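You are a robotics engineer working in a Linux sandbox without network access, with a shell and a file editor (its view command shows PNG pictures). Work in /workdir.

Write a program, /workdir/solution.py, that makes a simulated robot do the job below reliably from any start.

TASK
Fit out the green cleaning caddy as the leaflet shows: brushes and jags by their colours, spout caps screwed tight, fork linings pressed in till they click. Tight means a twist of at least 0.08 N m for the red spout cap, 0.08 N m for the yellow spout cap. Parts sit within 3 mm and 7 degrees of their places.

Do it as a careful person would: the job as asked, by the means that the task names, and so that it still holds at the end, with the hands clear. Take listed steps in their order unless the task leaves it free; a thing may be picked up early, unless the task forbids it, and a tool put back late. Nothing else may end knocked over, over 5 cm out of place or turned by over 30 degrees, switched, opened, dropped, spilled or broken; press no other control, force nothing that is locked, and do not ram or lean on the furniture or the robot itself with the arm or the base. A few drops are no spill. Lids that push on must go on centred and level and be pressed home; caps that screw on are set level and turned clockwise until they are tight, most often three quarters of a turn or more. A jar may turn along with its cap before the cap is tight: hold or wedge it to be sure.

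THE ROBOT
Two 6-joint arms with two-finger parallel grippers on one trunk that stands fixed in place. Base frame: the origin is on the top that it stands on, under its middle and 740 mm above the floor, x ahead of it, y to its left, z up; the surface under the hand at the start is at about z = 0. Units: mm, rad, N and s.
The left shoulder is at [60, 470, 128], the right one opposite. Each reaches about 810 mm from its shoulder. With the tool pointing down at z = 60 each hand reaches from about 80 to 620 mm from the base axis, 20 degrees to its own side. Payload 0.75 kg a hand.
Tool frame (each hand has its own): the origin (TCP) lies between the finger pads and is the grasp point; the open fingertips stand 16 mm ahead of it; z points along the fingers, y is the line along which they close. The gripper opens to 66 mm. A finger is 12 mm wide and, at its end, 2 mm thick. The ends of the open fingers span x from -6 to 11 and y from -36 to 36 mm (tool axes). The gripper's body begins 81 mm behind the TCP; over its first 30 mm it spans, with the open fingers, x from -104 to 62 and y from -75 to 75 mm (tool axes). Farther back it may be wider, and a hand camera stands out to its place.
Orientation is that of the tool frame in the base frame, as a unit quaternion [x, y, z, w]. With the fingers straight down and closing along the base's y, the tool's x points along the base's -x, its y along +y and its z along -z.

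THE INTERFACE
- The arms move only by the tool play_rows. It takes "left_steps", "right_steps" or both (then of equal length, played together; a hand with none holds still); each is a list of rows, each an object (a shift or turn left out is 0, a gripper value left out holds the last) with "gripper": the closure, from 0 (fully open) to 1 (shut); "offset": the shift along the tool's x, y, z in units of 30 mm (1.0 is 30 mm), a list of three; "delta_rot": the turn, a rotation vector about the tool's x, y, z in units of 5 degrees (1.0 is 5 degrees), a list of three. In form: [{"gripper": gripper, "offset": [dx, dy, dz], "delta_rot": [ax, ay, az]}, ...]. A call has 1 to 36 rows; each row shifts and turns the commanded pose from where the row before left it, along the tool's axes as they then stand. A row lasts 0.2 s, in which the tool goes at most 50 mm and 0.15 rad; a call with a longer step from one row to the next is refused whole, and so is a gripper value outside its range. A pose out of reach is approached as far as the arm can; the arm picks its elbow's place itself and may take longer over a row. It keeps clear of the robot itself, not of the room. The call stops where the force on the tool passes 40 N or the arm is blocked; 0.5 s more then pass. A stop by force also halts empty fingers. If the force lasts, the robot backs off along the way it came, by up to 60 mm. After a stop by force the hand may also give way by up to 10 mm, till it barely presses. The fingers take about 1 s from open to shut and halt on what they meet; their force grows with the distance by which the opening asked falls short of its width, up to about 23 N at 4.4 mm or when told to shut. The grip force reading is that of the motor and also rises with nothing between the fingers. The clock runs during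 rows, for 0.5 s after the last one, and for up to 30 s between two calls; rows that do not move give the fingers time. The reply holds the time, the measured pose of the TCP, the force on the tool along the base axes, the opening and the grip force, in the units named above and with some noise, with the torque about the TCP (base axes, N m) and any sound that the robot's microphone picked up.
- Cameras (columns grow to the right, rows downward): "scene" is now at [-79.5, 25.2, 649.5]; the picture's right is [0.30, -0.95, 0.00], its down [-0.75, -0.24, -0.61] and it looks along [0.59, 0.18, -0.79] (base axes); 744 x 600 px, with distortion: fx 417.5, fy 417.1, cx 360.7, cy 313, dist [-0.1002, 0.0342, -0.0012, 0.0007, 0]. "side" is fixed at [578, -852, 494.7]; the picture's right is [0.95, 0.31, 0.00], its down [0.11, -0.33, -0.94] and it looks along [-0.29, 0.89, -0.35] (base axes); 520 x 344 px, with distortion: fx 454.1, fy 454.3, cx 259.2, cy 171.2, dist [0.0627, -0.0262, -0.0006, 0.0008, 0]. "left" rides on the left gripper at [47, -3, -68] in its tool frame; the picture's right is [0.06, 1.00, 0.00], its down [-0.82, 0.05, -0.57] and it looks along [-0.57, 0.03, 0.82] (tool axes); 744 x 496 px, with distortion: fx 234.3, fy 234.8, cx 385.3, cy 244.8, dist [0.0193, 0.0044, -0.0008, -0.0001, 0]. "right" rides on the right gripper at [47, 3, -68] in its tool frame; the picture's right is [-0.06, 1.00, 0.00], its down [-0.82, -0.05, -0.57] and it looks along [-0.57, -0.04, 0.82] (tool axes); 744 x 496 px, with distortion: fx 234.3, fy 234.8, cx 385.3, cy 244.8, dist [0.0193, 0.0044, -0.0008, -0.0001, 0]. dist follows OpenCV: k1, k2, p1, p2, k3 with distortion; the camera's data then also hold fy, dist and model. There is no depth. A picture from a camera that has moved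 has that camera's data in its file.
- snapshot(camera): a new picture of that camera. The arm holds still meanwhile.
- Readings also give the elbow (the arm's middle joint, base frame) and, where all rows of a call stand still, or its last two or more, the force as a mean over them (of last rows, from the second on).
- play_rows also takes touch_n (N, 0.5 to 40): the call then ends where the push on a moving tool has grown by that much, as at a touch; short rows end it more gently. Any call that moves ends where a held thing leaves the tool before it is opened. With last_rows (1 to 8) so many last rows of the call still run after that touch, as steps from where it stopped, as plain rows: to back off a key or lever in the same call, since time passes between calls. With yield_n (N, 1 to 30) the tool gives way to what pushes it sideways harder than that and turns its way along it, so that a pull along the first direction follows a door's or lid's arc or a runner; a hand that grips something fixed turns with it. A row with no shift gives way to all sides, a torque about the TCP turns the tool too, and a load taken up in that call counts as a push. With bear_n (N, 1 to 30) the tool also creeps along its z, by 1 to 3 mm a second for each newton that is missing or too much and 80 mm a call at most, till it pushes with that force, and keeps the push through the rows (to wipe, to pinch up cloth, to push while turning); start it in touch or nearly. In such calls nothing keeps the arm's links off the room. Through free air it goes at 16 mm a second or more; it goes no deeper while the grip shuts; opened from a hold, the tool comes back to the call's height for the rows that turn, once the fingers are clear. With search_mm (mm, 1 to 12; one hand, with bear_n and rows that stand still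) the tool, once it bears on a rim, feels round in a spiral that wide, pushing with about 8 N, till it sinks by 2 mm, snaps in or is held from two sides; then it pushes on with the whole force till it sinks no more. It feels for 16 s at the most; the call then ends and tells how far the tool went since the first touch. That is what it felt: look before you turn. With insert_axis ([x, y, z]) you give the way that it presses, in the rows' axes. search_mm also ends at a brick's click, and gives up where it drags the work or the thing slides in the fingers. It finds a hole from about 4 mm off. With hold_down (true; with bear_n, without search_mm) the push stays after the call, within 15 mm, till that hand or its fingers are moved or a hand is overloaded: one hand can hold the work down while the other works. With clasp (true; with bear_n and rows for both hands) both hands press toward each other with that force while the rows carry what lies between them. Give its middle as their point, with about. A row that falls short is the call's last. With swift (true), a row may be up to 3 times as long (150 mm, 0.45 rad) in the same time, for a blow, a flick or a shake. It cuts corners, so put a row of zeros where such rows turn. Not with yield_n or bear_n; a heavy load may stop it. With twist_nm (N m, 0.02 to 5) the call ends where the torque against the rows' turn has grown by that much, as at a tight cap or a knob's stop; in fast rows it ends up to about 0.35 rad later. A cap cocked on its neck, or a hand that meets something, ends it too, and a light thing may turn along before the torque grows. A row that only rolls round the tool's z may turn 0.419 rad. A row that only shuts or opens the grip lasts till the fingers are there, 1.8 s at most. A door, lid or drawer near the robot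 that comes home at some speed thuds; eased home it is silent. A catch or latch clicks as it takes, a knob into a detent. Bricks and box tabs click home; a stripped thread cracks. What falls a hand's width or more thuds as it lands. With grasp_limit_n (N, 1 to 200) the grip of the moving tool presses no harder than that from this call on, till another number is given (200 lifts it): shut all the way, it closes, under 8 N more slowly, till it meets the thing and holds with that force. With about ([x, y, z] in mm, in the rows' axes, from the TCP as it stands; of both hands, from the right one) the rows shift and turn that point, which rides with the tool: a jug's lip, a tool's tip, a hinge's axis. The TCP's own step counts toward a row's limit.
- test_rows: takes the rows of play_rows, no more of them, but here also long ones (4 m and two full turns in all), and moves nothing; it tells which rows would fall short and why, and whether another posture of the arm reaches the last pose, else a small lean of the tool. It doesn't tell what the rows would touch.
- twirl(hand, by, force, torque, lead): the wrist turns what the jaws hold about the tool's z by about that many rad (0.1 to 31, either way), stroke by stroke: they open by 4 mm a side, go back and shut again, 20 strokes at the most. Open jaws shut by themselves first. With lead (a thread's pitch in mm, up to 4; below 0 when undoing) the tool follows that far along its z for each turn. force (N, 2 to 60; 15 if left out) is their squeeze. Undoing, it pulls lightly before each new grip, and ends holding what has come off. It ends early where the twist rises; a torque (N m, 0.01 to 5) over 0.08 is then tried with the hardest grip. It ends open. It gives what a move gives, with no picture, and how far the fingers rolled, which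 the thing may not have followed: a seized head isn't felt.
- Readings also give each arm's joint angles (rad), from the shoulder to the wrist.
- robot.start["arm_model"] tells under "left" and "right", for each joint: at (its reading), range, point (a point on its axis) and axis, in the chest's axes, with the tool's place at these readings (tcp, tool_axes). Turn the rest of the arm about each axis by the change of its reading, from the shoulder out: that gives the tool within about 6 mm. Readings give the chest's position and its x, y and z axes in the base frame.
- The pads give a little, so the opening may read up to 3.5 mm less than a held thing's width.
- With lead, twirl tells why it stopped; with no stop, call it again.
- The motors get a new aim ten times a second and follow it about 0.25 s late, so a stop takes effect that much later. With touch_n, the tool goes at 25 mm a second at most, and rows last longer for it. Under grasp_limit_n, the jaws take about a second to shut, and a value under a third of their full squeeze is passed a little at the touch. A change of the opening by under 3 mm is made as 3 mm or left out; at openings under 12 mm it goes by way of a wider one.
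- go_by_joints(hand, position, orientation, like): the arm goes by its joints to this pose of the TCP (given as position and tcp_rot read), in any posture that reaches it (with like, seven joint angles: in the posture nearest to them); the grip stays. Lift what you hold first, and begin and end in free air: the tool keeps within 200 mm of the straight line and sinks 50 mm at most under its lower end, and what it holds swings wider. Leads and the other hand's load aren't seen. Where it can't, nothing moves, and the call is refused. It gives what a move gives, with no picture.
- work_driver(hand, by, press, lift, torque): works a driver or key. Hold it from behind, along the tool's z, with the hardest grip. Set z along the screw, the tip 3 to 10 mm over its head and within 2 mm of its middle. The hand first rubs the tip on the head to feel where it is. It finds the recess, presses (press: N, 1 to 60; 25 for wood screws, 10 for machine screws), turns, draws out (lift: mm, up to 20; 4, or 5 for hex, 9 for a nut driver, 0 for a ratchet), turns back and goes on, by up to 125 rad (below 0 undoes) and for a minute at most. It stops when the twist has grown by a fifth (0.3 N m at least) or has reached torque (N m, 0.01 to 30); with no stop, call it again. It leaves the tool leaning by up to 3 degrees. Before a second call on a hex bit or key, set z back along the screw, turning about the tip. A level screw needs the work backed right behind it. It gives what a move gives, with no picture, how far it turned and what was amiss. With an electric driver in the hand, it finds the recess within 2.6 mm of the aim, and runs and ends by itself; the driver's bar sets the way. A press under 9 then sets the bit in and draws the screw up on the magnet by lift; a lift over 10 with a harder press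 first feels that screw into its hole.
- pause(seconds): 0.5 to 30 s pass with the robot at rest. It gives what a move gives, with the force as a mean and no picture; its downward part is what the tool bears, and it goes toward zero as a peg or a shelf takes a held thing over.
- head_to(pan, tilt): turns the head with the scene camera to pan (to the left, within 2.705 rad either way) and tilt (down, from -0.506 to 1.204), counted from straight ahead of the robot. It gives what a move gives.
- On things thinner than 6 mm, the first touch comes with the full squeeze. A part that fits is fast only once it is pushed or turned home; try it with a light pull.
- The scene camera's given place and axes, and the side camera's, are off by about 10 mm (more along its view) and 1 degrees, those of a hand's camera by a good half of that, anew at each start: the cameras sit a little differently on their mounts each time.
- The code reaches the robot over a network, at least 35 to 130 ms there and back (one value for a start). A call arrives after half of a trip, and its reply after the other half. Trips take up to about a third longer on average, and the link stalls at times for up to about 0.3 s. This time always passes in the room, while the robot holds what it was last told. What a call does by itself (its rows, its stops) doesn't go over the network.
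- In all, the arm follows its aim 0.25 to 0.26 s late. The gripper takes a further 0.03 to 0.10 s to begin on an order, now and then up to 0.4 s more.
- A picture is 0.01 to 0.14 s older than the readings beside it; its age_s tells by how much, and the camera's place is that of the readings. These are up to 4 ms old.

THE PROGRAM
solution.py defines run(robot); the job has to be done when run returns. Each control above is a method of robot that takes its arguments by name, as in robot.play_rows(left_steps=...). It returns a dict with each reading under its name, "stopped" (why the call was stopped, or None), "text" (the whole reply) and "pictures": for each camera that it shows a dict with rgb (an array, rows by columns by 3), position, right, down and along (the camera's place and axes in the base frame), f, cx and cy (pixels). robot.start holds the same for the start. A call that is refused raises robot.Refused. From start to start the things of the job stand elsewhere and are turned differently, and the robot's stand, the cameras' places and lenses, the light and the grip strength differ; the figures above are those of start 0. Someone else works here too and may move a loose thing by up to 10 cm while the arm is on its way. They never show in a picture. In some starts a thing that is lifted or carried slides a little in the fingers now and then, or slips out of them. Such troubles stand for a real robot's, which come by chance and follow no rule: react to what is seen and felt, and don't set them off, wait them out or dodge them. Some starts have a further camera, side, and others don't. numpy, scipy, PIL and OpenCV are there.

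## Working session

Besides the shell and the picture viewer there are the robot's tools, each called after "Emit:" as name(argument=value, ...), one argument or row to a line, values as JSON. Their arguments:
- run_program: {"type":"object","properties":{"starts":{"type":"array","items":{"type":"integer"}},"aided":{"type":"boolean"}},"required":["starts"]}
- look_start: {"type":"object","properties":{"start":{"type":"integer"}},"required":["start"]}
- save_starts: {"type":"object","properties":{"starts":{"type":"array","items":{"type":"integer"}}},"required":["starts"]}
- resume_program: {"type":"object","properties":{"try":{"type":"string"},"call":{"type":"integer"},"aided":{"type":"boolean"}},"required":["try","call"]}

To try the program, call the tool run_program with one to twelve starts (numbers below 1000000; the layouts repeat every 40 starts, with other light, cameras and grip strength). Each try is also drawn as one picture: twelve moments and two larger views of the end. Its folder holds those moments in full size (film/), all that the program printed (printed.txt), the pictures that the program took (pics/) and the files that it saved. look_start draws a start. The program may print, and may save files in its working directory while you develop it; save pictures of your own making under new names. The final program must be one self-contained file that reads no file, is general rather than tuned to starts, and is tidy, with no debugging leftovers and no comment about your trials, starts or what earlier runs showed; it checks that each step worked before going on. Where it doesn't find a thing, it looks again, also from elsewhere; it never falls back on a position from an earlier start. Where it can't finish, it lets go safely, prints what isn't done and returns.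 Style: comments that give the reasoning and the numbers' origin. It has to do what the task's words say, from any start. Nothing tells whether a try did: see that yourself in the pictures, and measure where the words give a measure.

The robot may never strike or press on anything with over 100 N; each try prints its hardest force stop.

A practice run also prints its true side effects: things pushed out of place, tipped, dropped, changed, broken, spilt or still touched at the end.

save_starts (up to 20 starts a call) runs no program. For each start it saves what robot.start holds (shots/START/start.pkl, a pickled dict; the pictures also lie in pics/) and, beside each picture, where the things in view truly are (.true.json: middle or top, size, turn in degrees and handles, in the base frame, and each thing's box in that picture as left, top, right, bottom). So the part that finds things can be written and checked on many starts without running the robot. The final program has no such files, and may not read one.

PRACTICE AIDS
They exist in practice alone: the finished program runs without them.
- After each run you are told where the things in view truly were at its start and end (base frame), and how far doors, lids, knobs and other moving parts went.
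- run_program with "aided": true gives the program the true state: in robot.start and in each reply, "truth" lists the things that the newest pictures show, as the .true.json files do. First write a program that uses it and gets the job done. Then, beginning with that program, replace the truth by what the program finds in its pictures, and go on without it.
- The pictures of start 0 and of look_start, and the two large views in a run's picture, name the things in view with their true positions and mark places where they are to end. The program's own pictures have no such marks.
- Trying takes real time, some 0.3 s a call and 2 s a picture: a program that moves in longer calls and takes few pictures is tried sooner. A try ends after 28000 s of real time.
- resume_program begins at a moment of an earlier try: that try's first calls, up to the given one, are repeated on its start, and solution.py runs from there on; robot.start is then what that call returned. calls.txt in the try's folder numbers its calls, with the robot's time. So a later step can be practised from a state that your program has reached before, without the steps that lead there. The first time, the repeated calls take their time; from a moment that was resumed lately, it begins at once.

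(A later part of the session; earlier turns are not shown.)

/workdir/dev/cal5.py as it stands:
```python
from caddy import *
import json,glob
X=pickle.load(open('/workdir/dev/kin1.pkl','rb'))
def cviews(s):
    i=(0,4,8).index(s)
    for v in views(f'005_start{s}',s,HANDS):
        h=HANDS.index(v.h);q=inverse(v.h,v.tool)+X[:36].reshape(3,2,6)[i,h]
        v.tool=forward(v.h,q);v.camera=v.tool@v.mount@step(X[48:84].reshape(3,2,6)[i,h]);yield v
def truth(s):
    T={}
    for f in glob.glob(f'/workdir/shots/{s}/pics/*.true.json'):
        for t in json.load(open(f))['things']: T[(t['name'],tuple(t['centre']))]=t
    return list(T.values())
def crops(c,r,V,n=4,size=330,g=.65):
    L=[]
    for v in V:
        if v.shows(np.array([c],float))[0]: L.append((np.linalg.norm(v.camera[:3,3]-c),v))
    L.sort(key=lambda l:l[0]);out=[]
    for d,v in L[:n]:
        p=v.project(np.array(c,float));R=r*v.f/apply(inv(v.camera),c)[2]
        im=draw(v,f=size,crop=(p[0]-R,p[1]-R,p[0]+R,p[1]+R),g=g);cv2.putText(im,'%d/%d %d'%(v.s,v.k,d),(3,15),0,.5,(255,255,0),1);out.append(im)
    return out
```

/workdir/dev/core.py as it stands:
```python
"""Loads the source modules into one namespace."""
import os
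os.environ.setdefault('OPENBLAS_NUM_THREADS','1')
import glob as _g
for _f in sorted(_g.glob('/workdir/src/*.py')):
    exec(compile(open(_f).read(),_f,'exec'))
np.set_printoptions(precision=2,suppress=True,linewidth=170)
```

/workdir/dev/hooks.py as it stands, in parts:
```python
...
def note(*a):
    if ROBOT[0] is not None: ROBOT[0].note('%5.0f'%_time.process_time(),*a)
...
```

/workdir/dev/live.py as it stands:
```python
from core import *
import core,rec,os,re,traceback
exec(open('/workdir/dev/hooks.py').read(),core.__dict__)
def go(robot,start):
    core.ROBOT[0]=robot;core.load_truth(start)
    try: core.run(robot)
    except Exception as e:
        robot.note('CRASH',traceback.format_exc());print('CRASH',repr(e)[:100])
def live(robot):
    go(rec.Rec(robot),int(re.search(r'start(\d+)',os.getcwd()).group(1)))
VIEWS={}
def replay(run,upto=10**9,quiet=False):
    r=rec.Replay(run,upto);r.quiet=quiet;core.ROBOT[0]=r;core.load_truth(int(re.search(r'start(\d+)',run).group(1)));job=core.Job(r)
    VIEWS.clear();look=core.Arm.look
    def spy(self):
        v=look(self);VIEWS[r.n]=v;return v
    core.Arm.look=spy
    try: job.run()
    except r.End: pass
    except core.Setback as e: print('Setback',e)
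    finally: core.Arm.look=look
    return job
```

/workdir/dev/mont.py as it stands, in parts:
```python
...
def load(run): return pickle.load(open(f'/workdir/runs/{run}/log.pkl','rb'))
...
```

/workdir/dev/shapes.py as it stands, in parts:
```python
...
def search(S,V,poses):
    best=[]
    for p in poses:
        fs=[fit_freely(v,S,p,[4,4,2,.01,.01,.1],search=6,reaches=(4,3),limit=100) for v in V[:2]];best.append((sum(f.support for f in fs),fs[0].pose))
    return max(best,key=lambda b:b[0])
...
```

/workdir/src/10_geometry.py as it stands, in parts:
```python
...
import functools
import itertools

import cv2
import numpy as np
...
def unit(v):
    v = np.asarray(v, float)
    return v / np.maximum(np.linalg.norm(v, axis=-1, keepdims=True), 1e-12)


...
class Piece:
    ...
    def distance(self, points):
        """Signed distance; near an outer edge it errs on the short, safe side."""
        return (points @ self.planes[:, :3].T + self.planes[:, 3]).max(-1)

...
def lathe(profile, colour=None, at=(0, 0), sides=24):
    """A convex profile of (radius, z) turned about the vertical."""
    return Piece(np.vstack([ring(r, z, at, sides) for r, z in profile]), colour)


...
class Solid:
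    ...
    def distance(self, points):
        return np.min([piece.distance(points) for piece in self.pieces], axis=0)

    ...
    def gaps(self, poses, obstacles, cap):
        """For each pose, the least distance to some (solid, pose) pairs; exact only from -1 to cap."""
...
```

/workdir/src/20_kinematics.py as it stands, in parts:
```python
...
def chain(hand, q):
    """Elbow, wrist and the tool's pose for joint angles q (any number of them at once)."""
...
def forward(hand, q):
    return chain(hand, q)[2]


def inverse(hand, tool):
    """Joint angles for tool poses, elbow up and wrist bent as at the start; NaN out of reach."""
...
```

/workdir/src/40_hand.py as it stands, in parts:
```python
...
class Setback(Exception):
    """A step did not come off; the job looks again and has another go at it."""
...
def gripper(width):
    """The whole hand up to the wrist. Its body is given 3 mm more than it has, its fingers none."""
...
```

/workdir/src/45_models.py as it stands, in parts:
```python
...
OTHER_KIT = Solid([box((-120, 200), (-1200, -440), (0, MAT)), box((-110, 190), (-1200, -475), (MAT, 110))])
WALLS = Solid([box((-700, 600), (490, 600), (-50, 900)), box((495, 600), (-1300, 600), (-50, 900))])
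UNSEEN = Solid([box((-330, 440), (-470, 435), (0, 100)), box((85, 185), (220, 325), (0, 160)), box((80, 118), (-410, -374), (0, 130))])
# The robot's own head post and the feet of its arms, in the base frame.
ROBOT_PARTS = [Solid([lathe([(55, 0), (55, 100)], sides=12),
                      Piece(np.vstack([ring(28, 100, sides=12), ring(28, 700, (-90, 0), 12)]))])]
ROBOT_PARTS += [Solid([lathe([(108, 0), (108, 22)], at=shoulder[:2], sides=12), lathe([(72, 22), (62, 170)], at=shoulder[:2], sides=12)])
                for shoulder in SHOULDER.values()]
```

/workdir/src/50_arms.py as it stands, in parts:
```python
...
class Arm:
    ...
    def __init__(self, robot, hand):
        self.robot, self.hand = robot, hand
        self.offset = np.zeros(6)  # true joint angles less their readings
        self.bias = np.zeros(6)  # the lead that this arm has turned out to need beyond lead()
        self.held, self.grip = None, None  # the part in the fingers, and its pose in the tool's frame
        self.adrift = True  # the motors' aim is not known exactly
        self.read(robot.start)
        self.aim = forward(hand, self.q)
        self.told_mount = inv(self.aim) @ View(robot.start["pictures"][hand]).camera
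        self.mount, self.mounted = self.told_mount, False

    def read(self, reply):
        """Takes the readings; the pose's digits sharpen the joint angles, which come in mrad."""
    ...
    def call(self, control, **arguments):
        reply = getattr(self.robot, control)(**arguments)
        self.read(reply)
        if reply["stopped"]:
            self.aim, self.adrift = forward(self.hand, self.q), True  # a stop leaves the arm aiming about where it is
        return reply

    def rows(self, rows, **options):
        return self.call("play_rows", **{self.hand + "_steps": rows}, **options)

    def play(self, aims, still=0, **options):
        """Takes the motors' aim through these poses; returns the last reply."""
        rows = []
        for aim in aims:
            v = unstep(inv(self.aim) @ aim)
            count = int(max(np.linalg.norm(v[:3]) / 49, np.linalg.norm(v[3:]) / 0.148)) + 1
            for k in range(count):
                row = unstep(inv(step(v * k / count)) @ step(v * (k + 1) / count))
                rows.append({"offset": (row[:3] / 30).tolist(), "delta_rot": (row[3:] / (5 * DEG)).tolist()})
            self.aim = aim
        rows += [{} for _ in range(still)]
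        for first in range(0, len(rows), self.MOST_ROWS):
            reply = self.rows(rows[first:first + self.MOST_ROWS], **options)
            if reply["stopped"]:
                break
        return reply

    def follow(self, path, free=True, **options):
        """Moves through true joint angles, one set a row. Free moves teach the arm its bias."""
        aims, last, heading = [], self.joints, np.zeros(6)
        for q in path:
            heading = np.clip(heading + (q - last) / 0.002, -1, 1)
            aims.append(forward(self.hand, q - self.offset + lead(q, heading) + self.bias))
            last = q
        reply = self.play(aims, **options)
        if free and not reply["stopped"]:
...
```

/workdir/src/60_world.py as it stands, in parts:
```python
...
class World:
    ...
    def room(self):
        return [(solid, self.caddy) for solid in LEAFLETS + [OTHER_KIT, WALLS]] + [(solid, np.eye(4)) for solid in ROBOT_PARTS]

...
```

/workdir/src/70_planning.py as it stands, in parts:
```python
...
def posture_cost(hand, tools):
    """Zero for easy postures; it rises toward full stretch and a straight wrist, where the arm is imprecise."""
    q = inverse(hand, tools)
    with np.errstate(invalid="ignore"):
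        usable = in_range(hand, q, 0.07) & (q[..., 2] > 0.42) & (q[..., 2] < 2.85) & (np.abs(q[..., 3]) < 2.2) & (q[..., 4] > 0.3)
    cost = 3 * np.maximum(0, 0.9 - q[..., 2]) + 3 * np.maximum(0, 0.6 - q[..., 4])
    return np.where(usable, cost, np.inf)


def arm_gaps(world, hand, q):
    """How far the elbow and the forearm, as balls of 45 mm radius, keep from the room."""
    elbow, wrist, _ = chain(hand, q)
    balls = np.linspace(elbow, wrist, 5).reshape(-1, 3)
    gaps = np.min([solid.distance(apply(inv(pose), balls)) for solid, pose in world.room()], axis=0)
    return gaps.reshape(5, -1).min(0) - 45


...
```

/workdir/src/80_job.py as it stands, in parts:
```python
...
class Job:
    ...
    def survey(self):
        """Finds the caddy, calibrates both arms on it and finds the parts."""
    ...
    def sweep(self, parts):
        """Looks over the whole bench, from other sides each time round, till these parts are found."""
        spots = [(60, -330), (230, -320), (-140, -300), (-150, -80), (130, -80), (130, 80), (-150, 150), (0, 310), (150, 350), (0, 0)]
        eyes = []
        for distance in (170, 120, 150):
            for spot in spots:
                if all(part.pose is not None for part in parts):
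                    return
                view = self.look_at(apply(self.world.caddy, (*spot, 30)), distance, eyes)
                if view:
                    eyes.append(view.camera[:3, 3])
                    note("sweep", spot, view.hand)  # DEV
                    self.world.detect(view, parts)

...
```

```bash
cd /workdir/dev && cut -c1-190 ../runs/010_start30/log.txt; grep -A1 "wall" ../runs/010_start13/log.txt | cut -c1-150; python3 - <<'E'
from core import *
import pickle,re,collections
out=sum((pickle.load(open(f'/workdir/runs/010_start{s}/probe.pkl','rb')) for s in (30,13)),[])
print(len(out));c=collections.Counter()
for h,Q,t in out[:1]: print(t)
n=0
for h,Q,t in out:
    m=re.search(r'row (\d+): ([^;]*);',t['text'])
    if m:
        k=int(m.group(1));c[m.group(2)]+=1
        if n==0: print(t)
        n+=1
        if n<45: print(h,m.group(2)[:40],Q[k-1],forward(h,Q[k-1])[:3,3].round())
print(c)
E
```

```text
 221   19.8     2 mount 0.95 [-3.43 -5.55  0.57 -0.    0.   -0.  ]
 221   19.8     3 see left 0.88 400 (274.1,176.7,172.0 t0.0 a0 y-0.0) [-0.84 -0.11 -0.27  0.74 -3.67 -0.57] [318.19 190.29]
 223   26.2     3 see left 0.80 400 (372.9,176.7,152.8 t22.0 a180 y180.0) [-0.57  0.46 -0.94  0.94 -3.3   0.67] [323.19 188.84]
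 225   28.9     3 see left 0.97 400 (275.5,176.7,172.3 t22.0 a0 y180.0) [-0.64  0.61 -1.15  0.81 -3.37  0.34] [323.54 187.38]
 227   31.1     3 see left 0.97 398 (326.1,225.4,162.5 t22.0 a-90 y180.0) [-0.59  0.31 -0.7   0.99 -3.5   0.65] [323.77 188.9 ]
 229   36.2     4 see left 0.95 400 (314.4,339.5,162.5 t22.0 a-134 y-45.0) [-0.63  0.18 -0.46  1.02 -3.65  0.48] [323.15 189.38]
 231   39.0     4 see left 0.73 400 (238.9,320.1,155.6 t22.0 a-45 y-2.2) [-0.7   0.16 -0.45  0.99 -3.68  0.26] [322.54 189.17]
 234   45.0     4 mount 0.96 [ 6.9  -0.64  3.01  0.    0.01  0.  ]
 234   45.0     4 see right 0.96 400 (296.1,30.5,162.5 t22.0 a89 y-0.0) [-1.39 -0.24 -0.    0.72  1.29 -1.74] [317.99 185.09]
 236   51.4     5 see right 0.97 400 (312.7,43.8,169.4 t22.0 a44 y-177.8) [-1.08 -0.62  0.55  0.57  0.86 -1.11] [316.86 184.32]
 238   53.7     5 see right 0.89 400 (362.5,47.7,183.4 t45.0 a90 y180.0) [-0.98 -0.53  0.35  0.47  1.02 -1.1 ] [317.01 184.53]
 240   57.5     5 see right 0.84 400 (322.1,6.4,152.8 t22.0 a90 y90.0) [-1.   -0.56  0.4   0.52  0.99 -1.02] [316.7  184.39]
 242   61.4     5 see right 0.89 399 (282.5,47.7,183.4 t45.0 a89 y-0.0) [-1.03 -0.62  0.54  0.56  0.91 -1.06] [316.47 184.14]
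 244   64.1     6 see right 0.85 400 (393.8,-49.1,183.4 t45.0 a135 y45.0) [-1.12 -0.16 -0.2   0.48  1.25 -1.23] [317.8  185.64]
 244   64.1 misfits [[-1.32  1.91 -0.93  0.51 -2.03 -0.27]
 [ 2.17 -2.05  0.24  0.41 -0.82 -0.26]
 [ 2.04  0.98 -1.36  0.39 -0.16 -0.24]
 [ 1.49 -1.27 -0.01  0.89  1.34  0.35]
 [-0.05 -0.11  2.34  1.18 -0.55 -0.05]
 [-1.25  2.   -0.18  1.   -2.2   2.65]
 [-0.11  1.27  0.05 -1.15 -0.7  -0.58]
 [ 1.73 -2.16 -0.75  0.44 -0.09  0.59]
 [ 2.13 -1.69  0.36 -0.09  2.44  0.85]
 [-0.4  -1.16 -0.61  0.18 -1.43 -1.03]
 [-0.35  0.36  0.75 -1.11 -0.84 -1.01]
 [-0.73  2.5  -0.08 -1.01  1.11  0.2 ]]
 249   76.9 STOP play_rows stopped in row 24 (left hand): the force on the tool changed by as much as was asked; the commanded pose now lies on the row's line, as far along as the tool got
 249   76.9 wall [[-19.68 459.   219.55]
 [ -9.68 458.98 219.5 ]] [ 0.6 -0.2 -0.6]
 252   84.8 STOP play_rows stopped in row 24 (left hand): the force on the tool changed by as much as was asked; the commanded pose now lies on the row's line, as far along as the tool got
 252   84.8 wall [[-18.95 458.88 221.99]
 [ -8.95 458.78 222.05]] [-0.7 -0.2 -0.2]
 257   78.5 wall [[-19.12 459.59 220.69]
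 [ -9.12 459.55 220.76]] [-0.4 -0.9  1.3]
--
 260   86.6 wall [[-17.3  459.5  221.43]
 [ -7.3  459.46 221.53]] [ 1.2  0.  -0.3]
440
{'stopped': None, 'text': 'every row is in reach', 'every row is in reach': ''}
{'stopped': None, 'text': "left hand would fall short: row 28, 29, 30 (row 28: the arm would meet the robot's body; short by 6.0 mm and 0.035 rad; no clear posture reaches the last pose from here; it does with the tool turned by [-0.052, -0.157, -0.192] rad about the base axes)", 'left hand would fall short': "row 28, 29, 30 (row 28: the arm would meet the robot's body; short by 6.0 mm and 0.035 rad; no clear posture reaches the last pose from here; it does with the tool turned by [-0.052, -0.157, -0.192] rad about the base axes)"}
left the arm would meet the robot's body [-1.08 -0.09  2.74 -0.74  1.84  1.82] [-43. 388. 148.]
left the arm would meet the robot's body [-0.45  0.24  2.38  0.23  1.72 -1.54] [166. 469.  75.]
right the arm would meet the robot's body [ 0.4   0.23  2.9   2.15  1.25 -1.12] [ 212. -233.   45.]
left the arm would meet the robot's body [-0.48 -0.21  2.45  0.27  1.61  0.14] [178. 469. 102.]
left the arm would meet the robot's body [ 0.68  0.18  2.77 -1.6   1.49 -1.27] [324. 428. 103.]
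right the arm would meet the robot's body [ 0.08 -0.16  2.45 -0.46  1.63  0.07] [ 175. -549.  109.]
left the arm would meet the robot's body [-0.84  0.43  2.71 -1.06  1.74  2.11] [-12. 294. 109.]
right the arm would meet the robot's body [ 0.81  0.56  2.48 -1.31  1.98 -1.5 ] [ 315. -459.  127.]
right the arm would meet the robot's body [-0.26  0.14  2.27  0.06  1.74  0.08] [ 191. -494.   87.]
right the arm would meet the robot's body [0.41 0.1  2.44 0.5  1.56 0.51] [ 129. -335.   72.]
left the arm would meet the robot's body [-0.23  0.64  2.46  0.45  2.09  0.47] [153. 526. 126.]
left the arm would meet the robot's body [-1.12  0.46  2.49 -0.65  1.87 -1.44] [ -8. 346. 105.]
left the arm would meet the robot's body [ 0.17 -0.33  2.53 -0.31  2.06 -1.81] [ 97. 421. 174.]
left the arm would meet the robot's body [-0.5   0.03  2.41  0.3   1.46  0.76] [202. 459.  58.]
right the arm would meet the robot's body [ 0.56  0.46  2.25 -0.02  1.54  1.49] [ 174. -403.    9.]
left the arm would meet the robot's body [-0.39 -0.12  2.53 -0.25  1.2  -0.57] [170. 375.  36.]
left the arm would meet the robot's body [ 0.41 -0.41  2.67  0.14  0.93 -0.87] [195. 554.  38.]
left the arm would meet the other arm [-1.01  0.39  1.21 -0.01  1.04 -0.65] [361.  -8. 200.]
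right the arm would meet the robot's body [ 0.36 -0.59  2.53 -0.05  1.76  0.31] [ 116. -459.  134.]
right the arm would meet the robot's body [ 0.45 -0.2   2.79  1.    1.85  0.39] [  25. -308.  171.]
left the arm would meet the robot's body [ 0.49  0.04  2.47 -0.32  1.38  2.08] [197. 474.  42.]
left the arm would meet the robot's body [-1.11  0.02  2.66 -1.17  1.4  -1.49] [-38. 259.  95.]
left the arm would meet the other arm [-0.88  0.5   1.18 -1.43  1.47 -0.09] [237. -49. 301.]
left the arm would meet the robot's body [-0.62 -0.28  2.59  0.32  1.24 -0.19] [193. 447.  55.]
left the arm would meet the robot's body [-0.54  0.78  2.44 -0.47  1.96 -1.4 ] [ 78. 362.  89.]
left the arm would meet the robot's body [-1.27  0.46  2.77  1.35  1.55 -0.71] [281. 415.  71.]
left the arm would meet the robot's body [-1.01  0.53  2.25  0.24  1.88 -1.65] [161. 397.  68.]
right the arm would meet the other arm [ 1.17  0.84  0.4   0.37  1.   -0.13] [276. 199. 266.]
left the arm would meet the robot's body [ 0.58  0.37  2.5  -0.53  2.14  1.45] [169. 440. 162.]
left the arm would meet the other arm [-0.98  0.53  0.56 -1.01  1.34 -1.04] [233. -84. 425.]
Counter({"the arm would meet the robot's body": 26, 'the arm would meet the other arm': 4})
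```

```bash
cd /workdir/dev && python3 - <<'E'
from core import *
import pickle,re,collections
out=sum((pickle.load(open(f'/workdir/runs/010_start{s}/probe.pkl','rb')) for s in (30,13)),[])
obs=[(s,np.eye(4)) for s in ROBOT_PARTS]
def gap(h,Q):
    e,w,T=chain(h,Q);balls=np.linspace(e,w,5).reshape(-1,3)
    a=np.min([s.distance(balls) for s in ROBOT_PARTS],0).reshape(5,-1).min(0)-45
    return gripper(66).gaps(T,obs,60),a
R=[];ok=[]
for h,Q,t in out:
    m=re.search(r'row (\d+): ([^;]*);',t['text'])
    g,a=gap(h,Q)
    if m and 'body' in m.group(2):
        k=int(m.group(1))-1;R.append((g[k],a[k],Q[k,2]))
    if not m: ok.append(min(g.min(),a.min()))
print(np.array(R).round(1).T);print(np.sort(ok)[:15])
E
```

```text
[[-10.5  10.5  -5.2  16.6   9.4  32.9  25.4  13.8  44.7  40.3 -25.4   9.9  -5.1  33.    8.8   4.4  26.6  -9.9 -13.1  21.4   7.4  11.9  -8.3   4.    8.9  27.5]
 [ 33.7 101.2  17.1  78.4  49.3  78.5  28.9  82.  103.8  82.1  84.1  83.4  84.5  96.7 114.7  72.   63.   87.9  27.7  89.5  59.3  66.5  71.7  10.2 125.1  87.3]
 [  2.7   2.4   2.9   2.5   2.8   2.5   2.7   2.5   2.3   2.4   2.5   2.5   2.5   2.4   2.3   2.5   2.7   2.5   2.8   2.5   2.7   2.6   2.4   2.8   2.2   2.5]]
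[-10.77  -6.15  -4.38  -3.97  -2.94  -2.6   -2.21   2.15   4.03   4.31   8.1   10.46  10.65  12.03  12.55]
```

```bash
cd /workdir/dev && python3 - <<'E'
from core import *
import pickle,re,collections
out=sum((pickle.load(open(f'/workdir/runs/010_start{s}/probe.pkl','rb')) for s in (30,13)),[])
def seg(h,Q):
    e,w,T=chain(h,Q);o=[]
    for zs in ([0],[-40],[-85],[-140],[-200]):
        P=T[:,:3,3]+T[:,:3,2]*zs[0];d=P-SHOULDER[h];d[:,2]=np.maximum(d[:,2],0);o.append(np.linalg.norm(d,axis=1))
    return np.array(o).T
B=[];G=[]
for h,Q,t in out:
    m=re.search(r'row (\d+): ([^;]*);',t['text']);d=seg(h,Q)
    if m and 'body' in m.group(2):
        k=int(m.group(1))-1;B.append(np.r_[d[k],Q[k,5]]);G+=list(d[:k])
    if not m: G+=list(d)
B=np.array(B);G=np.array(G);print(B[np.argsort(B[:,:5].min(1))].round(1));print(np.sort(G.min(1))[:60].round())
E
```

```text
[[ 57.5  87.4 127.8 180.2 238.7   0.3]
 [ 76.8  99.  134.2 183.2 239.6  -1.8]
 [106.  137.3 175.4 224.  278.8  -1.5]
 [108.6 125.7 152.6 191.7 238.4   0.5]
 [109.2 122.3 146.3 183.7 229.7  -1.4]
 [117.9 129.5 154.4 194.5 243.6   1.4]
 [118.1 137.3 165.6 208.3 260.2   0.1]
 [133.  119.3 118.9 139.8 179.8   1.8]
 [124.4 158.9 200.1 252.2 310.2  -1.6]
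 [281.5 246.8 209.1 166.5 128.4  -1.1]
 [132.1 167.8 208.1 257.3 311.    1.5]
 [132.9 166.4 204.4 253.  308.4   0.1]
 [135.5 144.5 156.7 181.2 220.8  -0.2]
 [171.4 150.  136.4 139.  164.3   0.4]
 [136.9 155.7 179.9 212.6 255.7   2.1]
 [139.2 151.1 173.5 211.  259.1   0.1]
 [141.5 146.8 164.3 197.6 242.8  -1.4]
 [142.5 163.  188.7 224.1 270.1   0.8]
 [145.3 159.2 176.2 200.5 238.2  -0.6]
 [151.6 164.7 186.  219.3 263.6   0.5]
 [190.5 171.3 158.8 159.7 180.4   2.1]
 [159.2 160.5 162.  171.3 199.   -0.9]
 [228.1 201.1 176.7 159.6 161.5  -0.7]
 [267.3 237.8 208.7 182.  169.2  -1.3]
 [232.6 213.1 197.7 190.9 201.   -1.5]
 [255.7 241.7 232.1 230.3 240.9  -1.5]]
[ 79.  80.  82.  83.  88.  89.  93.  97.  99. 101. 106. 107. 112. 112. 113. 114. 114. 117. 117. 117. 118. 119. 120. 120. 120. 120. 121. 122. 122. 122. 124. 125. 125.
 125. 126. 127. 127. 128. 128. 128. 128. 129. 130. 130. 130. 131. 132. 134. 134. 135. 135. 136. 136. 136. 137. 137. 137. 137. 138. 140.]
```

```bash
cd /workdir && cat > dev/ed.py <<'E'
import glob
def sub(f,a,b):
    f=glob.glob('/workdir/src/%s*.py'%f)[0];s=open(f).read();assert s.count(a)==1,(f,s.count(a),a);open(f,'w').write(s.replace(a,b))
def between(f,a,z,b):
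    """replace from a up to (not including) z"""
    f=glob.glob('/workdir/src/%s*.py'%f)[0];s=open(f).read();assert s.count(a)==1,(f,s.count(a),a);i=s.index(a);j=s.index(z,i+1) if z else len(s);open(f,'w').write(s[:i]+b+s[j:])
E
cd dev && python3 - <<'E'
from ed import *
sub('45','box((-700, 600), (490, 600), (-50, 900))','box((-700, 600), (455, 600), (-50, 900))')
sub('45','lathe([(72, 22), (62, 170)]','lathe([(88, 22), (78, 180)]')
sub('45',"# The robot's own head post and the feet of its arms, in the base frame.","# The robot's own head post and the feet of its arms, in the base frame, with the berth that it gives them.")
sub('50','''        for first in range(0, len(rows), self.MOST_ROWS):
            reply = self.rows(rows[first:first + self.MOST_ROWS], **options)
            if reply["stopped"]:
                break
        return reply
''','''        for first in range(0, len(rows), self.MOST_ROWS):
            batch = rows[first:first + self.MOST_ROWS]
            # A row that falls short would put all later rows off course, so longer moves are tested first.
            verdict = self.robot.test_rows(**{self.hand + "_steps": batch})["text"] if len(batch) > 4 else ""
            if "fall short" in verdict:
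                note("SHORT", verdict)  # DEV
                self.barred.append(inverse(self.hand, passed[first + int(re.search(r"row (\\d+)", verdict).group(1)) - 1]))
                self.aim, self.adrift = passed[first - 1] if first else start, True
                raise Setback("the arm can't go that way")
            reply = self.rows(batch, **options)
            if reply["stopped"]:
                break
        return reply
''')
sub('50','''        rows = []
        for aim in aims:''','''        rows, passed, start = [], [], self.aim
        for aim in aims:''')
sub('50','''            self.aim = aim
        rows += [{}''','''            passed += [aim] * count
            self.aim = aim
        passed += [self.aim] * still
        rows += [{}''')
sub('50','''        if reply["stopped"]:
            self.aim, self.adrift''','''        if reply["stopped"] or "out of reach" in reply["text"]:
            self.aim, self.adrift''')
sub('50','''        self.read(robot.start)
''','''        self.barred = []  # joint angles that the robot has refused to take
        self.read(robot.start)
''')
sub('10','import itertools\n','import itertools\nimport re\n')
sub('70','''    return gaps.reshape(5, -1).min(0) - 45
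''','''    barred = [300 * np.abs(q - refused).max(1) - 25 for refused in world.survey.arms[hand].barred]
    return np.min([gaps.reshape(5, -1).min(0) - 45] + barred, axis=0)
''')
sub('70','''    """How far the elbow and the forearm, as balls of 45 mm radius, keep from the room."""
    elbow, wrist, _ = chain(hand, q)
    balls = np.linspace(elbow, wrist, 5).reshape(-1, 3)
''','''    """How far the elbow and the forearm, as balls of 45 mm radius, keep from the room and from barred postures."""
    elbow, wrist, _ = chain(hand, q)
    balls = np.linspace(elbow + 65 * unit(elbow - wrist), wrist, 5).reshape(-1, 3)  # the upper arm bulges behind the elbow
''')
sub('70','''    cost = 3 * np.maximum(0, 0.9 - q[..., 2]) +''','''    cost = 3 * np.maximum(0, np.abs(q[..., 2] - 1.65) - 0.75) +''')
sub('70','it rises toward full stretch and a straight wrist, where the arm is imprecise.','it rises toward full stretch, a tight fold and a straight wrist.')
sub('80','''                if all(part.pose is not None for part in parts):
                    return
''','''                if distance == 150:  # DEV
                    return  # DEV
''')
E
cat > ../solution.py <<'E'
import sys
sys.path.insert(0,'/workdir/dev')
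import live
def run(robot): live.live(robot)
E
rm -rf ../runs/009_start{0,3,8,9,12,17,27,38,16}; df -h /workdir | tail -1; cat t2.py
```

```text
/dev/vda        252G  2.3G   79G   3% /
"""planner on the true layouts"""
from cal5 import *
import time,sys,types
NAMES={'three colour tip block':BLOCK,'patch tin':TIN,'brass rod guide':GUIDE,'wooden rod handle':HANDLE,'caddy fork':FORK,'orange fork lining':LINING,'square solvent bottle':SOLVENT,'square oil bottle':OIL,'red spout cap':RED_CAP}
for c in JAGS: NAMES[c+' bore brush']=BRUSHES[c];NAMES[c+' patch jag']=JAGS[c]
def caddy_of(s): return shift(311,187+min(t['centre'][1] for t in truth(s) if t['name']=='caddy fork')-425,0)
def world_of(s):
    C=caddy_of(s);W=World(types.SimpleNamespace(caddy=C),list(leaflet()))
    for t in truth(s):
        k=NAMES[t['name']];p=next(p for p in W.parts if p.kind is k and p.pose is None)
        R=rot_z(t['yaw']*DEG)@(rot_z(np.pi/2) if k in(BLOCK,FORK,LINING) else np.eye(4))
        if t['tilt']>45: R=R@(FLAT if k is LINING else ON_SIDE)
        p.pose=shift(*(t['centre']-apply(R,k.solid.centre)))@R
    for k,xy in((RED_CAP,(60,-240)),(YELLOW_CAP,(10,-290)),(LINING,(170,400))):
        for p in W.parts:
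            if p.kind is k and p.pose is None: p.pose=C@k.laid(rot_z(s)@(FLAT if k is LINING else ON_SIDE),xy,12)
    return W
def desc(T): return '(%d,%d,%d t%d)'%(*T[:3,3],np.degrees(angle_between(T[:3,2],-EZ)))
if __name__=='__main__':
  for s in map(int,sys.argv[1:]):
    W=world_of(s);A={h:types.SimpleNamespace(hand=h,joints=inverse(h,shift(330,SHOULDER[h][1],280)@DOWN)) for h in HANDS};done={};t0=time.time();tr=0
    for pl in W.places:
        part=next(p for p in W.parts if p.kind is pl.kind and p.place is None);goal=(done[pl.host].pose if pl.host else W.caddy)@pl.pose;t=time.time();o=[]
        try:
            plan=Plan(W,A,part,pl,goal)
            for n in range(5):
                pk=plan.pick()
                if pk is None:
                    h=plan.hindrance()
                    if h is None: raise Setback('no grasp')
                    p2=Plan(W,A,h);pk=p2.pick();h.pose=p2.destination(pk.arm,pk.grasp)[0];o.append('moved '+h.kind.name);continue
                tot,arm,g,tool,op,tw=pk;t1=time.time()
                r=route(W,arm,tool@shift(0,0,-STANDOFF),gripper(op));tr+=time.time()-t1
                dest,fin=plan.destination(arm,g);t1=time.time()
                arm.joints=inverse(arm.hand,shift(0,0,part.kind.sunk+18)@tool)
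                body=Solid(gripper(g.pinch.width).pieces+part.kind.solid.moved(inv(g.tool)).pieces)
                r2=route(W,arm,shift(0,0,pl.depth+12 if fin else 20)@dest@g.tool,body,[part]);tr+=time.time()-t1
                o.append('%s%s>%s c%.1f z%d r%d%d'%(arm.hand[0],desc(tool),desc(dest@g.tool),tot,g.pinch.point[2],len(r),len(r2))+' tw'*int(tw))
                part.pose=dest;arm.joints=inverse(arm.hand,dest@g.tool@shift(0,0,-STANDOFF))
                if arm.hand=='right': arm.joints=inverse('right',shift(330,-470,280)@DOWN)
                if fin: break
        except Setback as e: o.append('FAIL '+str(e));A['left'].joints=inverse('left',shift(330,470,280)@DOWN)
        part.pose=goal;part.place=pl;done[pl.name]=part
        if len(sys.argv)<3 or 'FAIL' in o[-1] or len(o)>2: print(s,pl.name,' | '.join(o),'%.1fs'%(time.time()-t))
    if len(sys.argv)<3: print(time.time()-t0,tr)
```

Emit:
run_program(
  starts=[12,38,30,17,27,16,13,3],
  aided=true,
)

```text
start 12: the program ran to its end; ended at 155 s after 108 calls; force stops 0; side effects: none; picture: runs/011_start12/film.png
truly, at the start (base frame, mm): caddy fork middle [445.0, 475.0, 85.0], turned -90.0 degrees; caddy fork middle [445.0, 545.0, 85.0], turned -90.0 degrees; three colour tip block middle [312.0, 501.0, 32.0], turned 79.0 degrees; red bore brush middle [455.0, 212.0, 56.0], turned -90.0 degrees; yellow bore brush middle [455.0, 380.0, 56.0], turned -90.0 degrees; blue bore brush middle [455.0, 156.0, 56.0], turned -90.0 degrees; red patch jag middle [455.0, 100.0, 47.0], turned -90.0 degrees; yellow patch jag middle [455.0, 268.0, 47.0], turned -90.0 degrees; blue patch jag middle [455.0, 324.0, 47.0], turned -90.0 degrees; square solvent bottle middle [595.0, 30.0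, 25.0], turned -9.0 degrees; square oil bottle middle [169.0, -114.0, 40.0], turned 112.0 degrees; patch tin middle [172.0, 14.0, 21.0], turned -133.0 degrees; wooden rod handle middle [410.0, -155.0, 71.0], turned -90.0 degrees; brass rod guide middle [200.0, -67.0, 27.0], turned 76.0 degrees; orange fork lining middle [489.0, 621.0, 25.0], turned 40.0 degrees; orange fork lining middle [370.0, 630.0, 34.0], turned -90.0 degrees
truly, at the end (base frame, mm): caddy fork middle [445.0, 475.0, 85.0], turned -90.0 degrees; caddy fork middle [445.0, 545.0, 85.0], turned -90.0 degrees; three colour tip block middle [312.0, 501.0, 32.0], turned 79.0 degrees; red bore brush middle [455.0, 212.0, 56.0], turned -90.0 degrees; yellow bore brush middle [455.0, 380.0, 56.0], turned -90.0 degrees; blue bore brush middle [455.0, 156.0, 56.0], turned -90.0 degrees; red patch jag middle [455.0, 100.0, 47.0], turned -90.0 degrees; yellow patch jag middle [455.0, 268.0, 47.0], turned -90.0 degrees; blue patch jag middle [455.0, 324.0, 47.0], turned -90.0 degrees; square solvent bottle middle [595.0, 30.0, 25.0], turned -9.0 degrees; square oil bottle middle [169.0, -114.0, 40.0], turned 112.0 degrees; patch tin middle [172.0, 14.0, 21.0], turned -133.0 degrees; wooden rod handle middle [410.0, -155.0, 71.0], turned -90.0 degrees; brass rod guide middle [200.0, -67.0, 27.0], turned 76.0 degrees; orange fork lining middle [370.0, 630.0, 34.0], turned -90.0 degrees; red spout cap middle [347.0, -75.0, 26.0], turned 148.0 degrees

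start 38: the program ran to its end; ended at 147 s after 101 calls; force stops 0; side effects: none; picture: runs/011_start38/film.png
truly, at the start (base frame, mm): caddy fork middle [445.0, 525.0, 85.0], turned -90.0 degrees; caddy fork middle [445.0, 595.0, 85.0], turned -90.0 degrees; three colour tip block middle [234.0, 640.0, 32.0], turned -5.0 degrees; red bore brush middle [455.0, 262.0, 56.0], turned -90.0 degrees; yellow bore brush middle [455.0, 430.0, 56.0], turned -90.0 degrees; blue bore brush middle [455.0, 206.0, 56.0], turned -90.0 degrees; red patch jag middle [455.0, 150.0, 47.0], turned -90.0 degrees; yellow patch jag middle [455.0, 318.0, 47.0], turned -90.0 degrees; blue patch jag middle [455.0, 374.0, 47.0], turned -90.0 degrees; square solvent bottle middle [586.0, 77.0, 25.0], turned -90.0 degrees; square oil bottle middle [470.0, -61.0, 52.0], turned -112.0 degrees; patch tin middle [232.0, -42.0, 27.0], turned -63.0 degrees; wooden rod handle middle [410.0, -105.0, 71.0], turned -90.0 degrees; brass rod guide middle [166.0, 91.0, 9.0], turned 82.0 degrees; orange fork lining middle [359.0, 656.0, 25.0], turned -17.0 degrees; red spout cap middle [417.0, 73.0, 26.0], turned 175.0 degrees
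truly, at the end (base frame, mm): caddy fork middle [445.0, 525.0, 85.0], turned -90.0 degrees; caddy fork middle [445.0, 595.0, 85.0], turned -90.0 degrees; three colour tip block middle [234.0, 640.0, 32.0], turned -5.0 degrees; red bore brush middle [455.0, 262.0, 56.0], turned -90.0 degrees; yellow bore brush middle [455.0, 430.0, 56.0], turned -90.0 degrees; blue bore brush middle [455.0, 206.0, 56.0], turned -90.0 degrees; red patch jag middle [455.0, 150.0, 47.0], turned -90.0 degrees; yellow patch jag middle [455.0, 318.0, 47.0], turned -90.0 degrees; blue patch jag middle [455.0, 374.0, 47.0], turned -90.0 degrees; square solvent bottle middle [586.0, 77.0, 25.0], turned -90.0 degrees; square oil bottle middle [470.0, -61.0, 52.0], turned -112.0 degrees; patch tin middle [232.0, -42.0, 27.0], turned -63.0 degrees; wooden rod handle middle [410.0, -105.0, 71.0], turned -90.0 degrees; brass rod guide middle [166.0, 91.0, 9.0], turned 82.0 degrees; orange fork lining middle [359.0, 656.0, 25.0], turned -17.0 degrees; red spout cap middle [417.0, 73.0, 26.0], turned 175.0 degrees

start 30: the program ran to its end; ended at 148 s after 107 calls; force stops 0; side effects: none; picture: runs/011_start30/film.png
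truly, at the start (base frame, mm): caddy fork middle [445.0, 425.0, 85.0], turned -90.0 degrees; caddy fork middle [445.0, 495.0, 85.0], turned -90.0 degrees; three colour tip block middle [299.0, 464.0, 32.0], turned 141.0 degrees; red bore brush middle [455.0, 162.0, 56.0], turned -90.0 degrees; yellow bore brush middle [455.0, 330.0, 56.0], turned -90.0 degrees; blue bore brush middle [455.0, 106.0, 56.0], turned -90.0 degrees; red patch jag middle [455.0, 50.0, 47.0], turned -90.0 degrees; yellow patch jag middle [455.0, 218.0, 47.0], turned -90.0 degrees; blue patch jag middle [455.0, 274.0, 47.0], turned -90.0 degrees; square solvent bottle middle [577.0, -72.0, 22.0], turned 129.0 degrees; square oil bottle middle [275.0, -59.0, 52.0], turned 123.0 degrees; patch tin middle [181.0, 98.0, 23.0], turned -89.0 degrees; wooden rod handle middle [410.0, -205.0, 71.0], turned -90.0 degrees; brass rod guide middle [314.0, -146.0, 27.0], turned 37.0 degrees; orange fork lining middle [479.0, 582.0, 25.0], turned 133.0 degrees; orange fork lining middle [370.0, 580.0, 34.0], turned -90.0 degrees
truly, at the end (base frame, mm): caddy fork middle [445.0, 425.0, 85.0], turned -90.0 degrees; caddy fork middle [445.0, 495.0, 85.0], turned -90.0 degrees; three colour tip block middle [299.0, 464.0, 32.0], turned 141.0 degrees; red bore brush middle [455.0, 162.0, 56.0], turned -90.0 degrees; yellow bore brush middle [455.0, 330.0, 56.0], turned -90.0 degrees; blue bore brush middle [455.0, 106.0, 56.0], turned -90.0 degrees; red patch jag middle [455.0, 50.0, 47.0], turned -90.0 degrees; yellow patch jag middle [455.0, 218.0, 47.0], turned -90.0 degrees; blue patch jag middle [455.0, 274.0, 47.0], turned -90.0 degrees; square solvent bottle middle [577.0, -72.0, 22.0], turned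 129.0 degrees; square oil bottle middle [275.0, -59.0, 52.0], turned 123.0 degrees; patch tin middle [181.0, 98.0, 23.0], turned -89.0 degrees; wooden rod handle middle [410.0, -205.0, 71.0], turned -90.0 degrees; brass rod guide middle [314.0, -146.0, 27.0], turned 37.0 degrees; orange fork lining middle [479.0, 582.0, 25.0], turned 133.0 degrees; orange fork lining middle [370.0, 580.0, 34.0], turned -90.0 degrees

start 17: the program ran to its end; ended at 146 s after 107 calls; force stops 0; side effects: none; picture: runs/011_start17/film.png
truly, at the start (base frame, mm): caddy fork middle [445.0, 425.0, 85.0], turned -90.0 degrees; caddy fork middle [445.0, 495.0, 85.0], turned -90.0 degrees; three colour tip block middle [328.0, 466.0, 32.0], turned 102.0 degrees; red bore brush middle [455.0, 162.0, 56.0], turned -90.0 degrees; yellow bore brush middle [455.0, 330.0, 56.0], turned -90.0 degrees; blue bore brush middle [455.0, 106.0, 56.0], turned -90.0 degrees; red patch jag middle [455.0, 50.0, 47.0], turned -90.0 degrees; yellow patch jag middle [455.0, 218.0, 47.0], turned -90.0 degrees; blue patch jag middle [455.0, 274.0, 47.0], turned -90.0 degrees; square solvent bottle middle [579.0, -226.0, 22.0], turned -7.0 degrees; square oil bottle middle [211.0, -109.0, 52.0], turned -170.0 degrees; patch tin middle [544.0, -69.0, 15.0], turned -26.0 degrees; wooden rod handle middle [410.0, -205.0, 71.0], turned -90.0 degrees; brass rod guide middle [225.0, -182.0, 27.0], turned -67.0 degrees; orange fork lining middle [512.0, 600.0, 23.0], turned 0.0 degrees; orange fork lining middle [372.0, 560.0, 25.0], turned 67.0 degrees
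truly, at the end (base frame, mm): caddy fork middle [445.0, 425.0, 85.0], turned -90.0 degrees; caddy fork middle [445.0, 495.0, 85.0], turned -90.0 degrees; three colour tip block middle [328.0, 466.0, 32.0], turned 102.0 degrees; red bore brush middle [455.0, 162.0, 56.0], turned -90.0 degrees; yellow bore brush middle [455.0, 330.0, 56.0], turned -90.0 degrees; blue bore brush middle [455.0, 106.0, 56.0], turned -90.0 degrees; red patch jag middle [455.0, 50.0, 47.0], turned -90.0 degrees; yellow patch jag middle [455.0, 218.0, 47.0], turned -90.0 degrees; blue patch jag middle [455.0, 274.0, 47.0], turned -90.0 degrees; square solvent bottle middle [579.0, -226.0, 22.0], turned -7.0 degrees; square oil bottle middle [211.0, -109.0, 52.0], turned -170.0 degrees; patch tin middle [544.0, -69.0, 15.0], turned -26.0 degrees; wooden rod handle middle [410.0, -205.0, 71.0], turned -90.0 degrees; brass rod guide middle [225.0, -182.0, 27.0], turned -67.0 degrees; orange fork lining middle [512.0, 600.0, 23.0], turned 0.0 degrees; orange fork lining middle [372.0, 560.0, 25.0], turned 67.0 degrees

start 27: the program ran to its end; ended at 146 s after 107 calls; force stops 0; side effects: none; picture: runs/011_start27/film.png
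truly, at the start (base frame, mm): caddy fork middle [445.0, 425.0, 85.0], turned -90.0 degrees; caddy fork middle [445.0, 495.0, 85.0], turned -90.0 degrees; three colour tip block middle [167.0, 229.0, 27.0], turned -101.0 degrees; red bore brush middle [455.0, 162.0, 56.0], turned -90.0 degrees; yellow bore brush middle [455.0, 330.0, 56.0], turned -90.0 degrees; blue bore brush middle [455.0, 106.0, 56.0], turned -90.0 degrees; red patch jag middle [455.0, 50.0, 47.0], turned -90.0 degrees; yellow patch jag middle [455.0, 218.0, 47.0], turned -90.0 degrees; blue patch jag middle [455.0, 274.0, 47.0], turned -90.0 degrees; square solvent bottle middle [466.0, -65.0, 55.0], turned 14.0 degrees; square oil bottle middle [435.0, -1.0, 52.0], turned -50.0 degrees; patch tin middle [187.0, -126.0, 25.0], turned 75.0 degrees; wooden rod handle middle [410.0, -205.0, 71.0], turned -90.0 degrees; brass rod guide middle [491.0, 7.0, 27.0], turned -81.0 degrees; orange fork lining middle [471.0, 558.0, 25.0], turned -164.0 degrees; orange fork lining middle [338.0, 524.0, 25.0], turned 155.0 degrees
truly, at the end (base frame, mm): caddy fork middle [445.0, 425.0, 85.0], turned -90.0 degrees; caddy fork middle [445.0, 495.0, 85.0], turned -90.0 degrees; three colour tip block middle [167.0, 229.0, 27.0], turned -101.0 degrees; red bore brush middle [455.0, 162.0, 56.0], turned -90.0 degrees; yellow bore brush middle [455.0, 330.0, 56.0], turned -90.0 degrees; blue bore brush middle [455.0, 106.0, 56.0], turned -90.0 degrees; red patch jag middle [455.0, 50.0, 47.0], turned -90.0 degrees; yellow patch jag middle [455.0, 218.0, 47.0], turned -90.0 degrees; blue patch jag middle [455.0, 274.0, 47.0], turned -90.0 degrees; square solvent bottle middle [466.0, -65.0, 55.0], turned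 14.0 degrees; square oil bottle middle [435.0, -1.0, 52.0], turned -50.0 degrees; patch tin middle [187.0, -126.0, 25.0], turned 75.0 degrees; wooden rod handle middle [410.0, -205.0, 71.0], turned -90.0 degrees; brass rod guide middle [491.0, 7.0, 27.0], turned -81.0 degrees; orange fork lining middle [471.0, 558.0, 25.0], turned -164.0 degrees; orange fork lining middle [338.0, 524.0, 25.0], turned 155.0 degrees

start 16: the program ran to its end; ended at 152 s after 107 calls; force stops 0; side effects: none; picture: runs/011_start16/film.png
truly, at the start (base frame, mm): caddy fork middle [445.0, 425.0, 85.0], turned -90.0 degrees; caddy fork middle [445.0, 495.0, 85.0], turned -90.0 degrees; three colour tip block middle [277.0, 468.0, 32.0], turned 77.0 degrees; red bore brush middle [455.0, 162.0, 56.0], turned -90.0 degrees; yellow bore brush middle [455.0, 330.0, 56.0], turned -90.0 degrees; blue bore brush middle [455.0, 106.0, 56.0], turned -90.0 degrees; red patch jag middle [455.0, 50.0, 47.0], turned -90.0 degrees; yellow patch jag middle [455.0, 218.0, 47.0], turned -90.0 degrees; blue patch jag middle [455.0, 274.0, 47.0], turned -90.0 degrees; square solvent bottle middle [594.0, -204.0, 22.0], turned 148.0 degrees; square oil bottle middle [248.0, -211.0, 52.0], turned -14.0 degrees; patch tin middle [183.0, -119.0, 23.0], turned -43.0 degrees; wooden rod handle middle [410.0, -205.0, 71.0], turned -90.0 degrees; brass rod guide middle [539.0, -63.0, 8.0], turned 113.0 degrees; orange fork lining middle [473.0, 558.0, 25.0], turned 108.0 degrees; orange fork lining middle [351.0, 554.0, 25.0], turned 61.0 degrees
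truly, at the end (base frame, mm): caddy fork middle [445.0, 425.0, 85.0], turned -90.0 degrees; caddy fork middle [445.0, 495.0, 85.0], turned -90.0 degrees; three colour tip block middle [277.0, 468.0, 32.0], turned 77.0 degrees; red bore brush middle [455.0, 162.0, 56.0], turned -90.0 degrees; yellow bore brush middle [455.0, 330.0, 56.0], turned -90.0 degrees; blue bore brush middle [455.0, 106.0, 56.0], turned -90.0 degrees; red patch jag middle [455.0, 50.0, 47.0], turned -90.0 degrees; yellow patch jag middle [455.0, 218.0, 47.0], turned -90.0 degrees; blue patch jag middle [455.0, 274.0, 47.0], turned -90.0 degrees; square solvent bottle middle [594.0, -204.0, 22.0], turned 148.0 degrees; square oil bottle middle [248.0, -211.0, 52.0], turned -14.0 degrees; patch tin middle [183.0, -119.0, 23.0], turned -43.0 degrees; wooden rod handle middle [410.0, -205.0, 71.0], turned -90.0 degrees; brass rod guide middle [539.0, -63.0, 8.0], turned 113.0 degrees; orange fork lining middle [473.0, 558.0, 25.0], turned 108.0 degrees; orange fork lining middle [351.0, 554.0, 25.0], turned 61.0 degrees

start 13: the program ran to its end; ended at 148 s after 105 calls; force stops 0; side effects: none; picture: runs/011_start13/film.png
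truly, at the start (base frame, mm): caddy fork middle [445.0, 375.0, 85.0], turned -90.0 degrees; caddy fork middle [445.0, 445.0, 85.0], turned -90.0 degrees; three colour tip block middle [334.0, 430.0, 32.0], turned -110.0 degrees; red bore brush middle [455.0, 112.0, 56.0], turned -90.0 degrees; yellow bore brush middle [455.0, 280.0, 56.0], turned -90.0 degrees; blue bore brush middle [455.0, 56.0, 56.0], turned -90.0 degrees; red patch jag middle [455.0, 0.0, 47.0], turned -90.0 degrees; yellow patch jag middle [455.0, 168.0, 47.0], turned -90.0 degrees; blue patch jag middle [455.0, 224.0, 47.0], turned -90.0 degrees; square solvent bottle middle [583.0, -215.0, 22.0], turned 151.0 degrees; square oil bottle middle [201.0, -127.0, 52.0], turned 146.0 degrees; patch tin middle [168.0, 175.0, 15.0], turned -145.0 degrees; wooden rod handle middle [410.0, -255.0, 71.0], turned -90.0 degrees; brass rod guide middle [466.0, -262.0, 27.0], turned -99.0 degrees; orange fork lining middle [489.0, 542.0, 25.0], turned -29.0 degrees; orange fork lining middle [429.0, 515.0, 25.0], turned -18.0 degrees
truly, at the end (base frame, mm): caddy fork middle [445.0, 375.0, 85.0], turned -90.0 degrees; caddy fork middle [445.0, 445.0, 85.0], turned -90.0 degrees; three colour tip block middle [334.0, 430.0, 32.0], turned -110.0 degrees; red bore brush middle [455.0, 112.0, 56.0], turned -90.0 degrees; yellow bore brush middle [455.0, 280.0, 56.0], turned -90.0 degrees; blue bore brush middle [455.0, 56.0, 56.0], turned -90.0 degrees; red patch jag middle [455.0, 0.0, 47.0], turned -90.0 degrees; yellow patch jag middle [455.0, 168.0, 47.0], turned -90.0 degrees; blue patch jag middle [455.0, 224.0, 47.0], turned -90.0 degrees; square solvent bottle middle [583.0, -215.0, 22.0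], turned 151.0 degrees; square oil bottle middle [201.0, -127.0, 52.0], turned 146.0 degrees; patch tin middle [168.0, 175.0, 15.0], turned -145.0 degrees; wooden rod handle middle [410.0, -255.0, 71.0], turned -90.0 degrees; brass rod guide middle [466.0, -262.0, 27.0], turned -99.0 degrees; orange fork lining middle [489.0, 542.0, 25.0], turned -29.0 degrees; orange fork lining middle [429.0, 515.0, 25.0], turned -18.0 degrees

start 3: the program ran to its end; ended at 140 s after 105 calls; force stops 0; side effects: none; picture: runs/011_start3/film.png
truly, at the start (base frame, mm): caddy fork middle [445.0, 475.0, 85.0], turned -90.0 degrees; caddy fork middle [445.0, 545.0, 85.0], turned -90.0 degrees; three colour tip block middle [222.0, 614.0, 32.0], turned 111.0 degrees; red bore brush middle [455.0, 212.0, 56.0], turned -90.0 degrees; yellow bore brush middle [455.0, 380.0, 56.0], turned -90.0 degrees; blue bore brush middle [455.0, 156.0, 56.0], turned -90.0 degrees; red patch jag middle [455.0, 100.0, 47.0], turned -90.0 degrees; yellow patch jag middle [455.0, 268.0, 47.0], turned -90.0 degrees; blue patch jag middle [455.0, 324.0, 47.0], turned -90.0 degrees; square solvent bottle middle [101.0, 160.0, 22.0], turned -106.0 degrees; square oil bottle middle [566.0, -51.0, 17.0], turned 64.0 degrees; patch tin middle [211.0, -109.0, 27.0], turned 84.0 degrees; wooden rod handle middle [410.0, -155.0, 71.0], turned -90.0 degrees; brass rod guide middle [500.0, -60.0, 27.0], turned 0.0 degrees; orange fork lining middle [404.0, 642.0, 25.0], turned 112.0 degrees; orange fork lining middle [334.0, 571.0, 25.0], turned -7.0 degrees
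truly, at the end (base frame, mm): caddy fork middle [445.0, 475.0, 85.0], turned -90.0 degrees; caddy fork middle [445.0, 545.0, 85.0], turned -90.0 degrees; three colour tip block middle [222.0, 614.0, 32.0], turned 111.0 degrees; red bore brush middle [455.0, 212.0, 56.0], turned -90.0 degrees; yellow bore brush middle [455.0, 380.0, 56.0], turned -90.0 degrees; blue bore brush middle [455.0, 156.0, 56.0], turned -90.0 degrees; red patch jag middle [455.0, 100.0, 47.0], turned -90.0 degrees; yellow patch jag middle [455.0, 268.0, 47.0], turned -90.0 degrees; blue patch jag middle [455.0, 324.0, 47.0], turned -90.0 degrees; square solvent bottle middle [101.0, 160.0, 22.0], turned -106.0 degrees; square oil bottle middle [566.0, -51.0, 17.0], turned 64.0 degrees; patch tin middle [211.0, -109.0, 27.0], turned 84.0 degrees; wooden rod handle middle [410.0, -155.0, 71.0], turned -90.0 degrees; brass rod guide middle [500.0, -60.0, 27.0], turned 0.0 degrees; orange fork lining middle [404.0, 642.0, 25.0], turned 112.0 degrees; orange fork lining middle [334.0, 571.0, 25.0], turned -7.0 degrees
```

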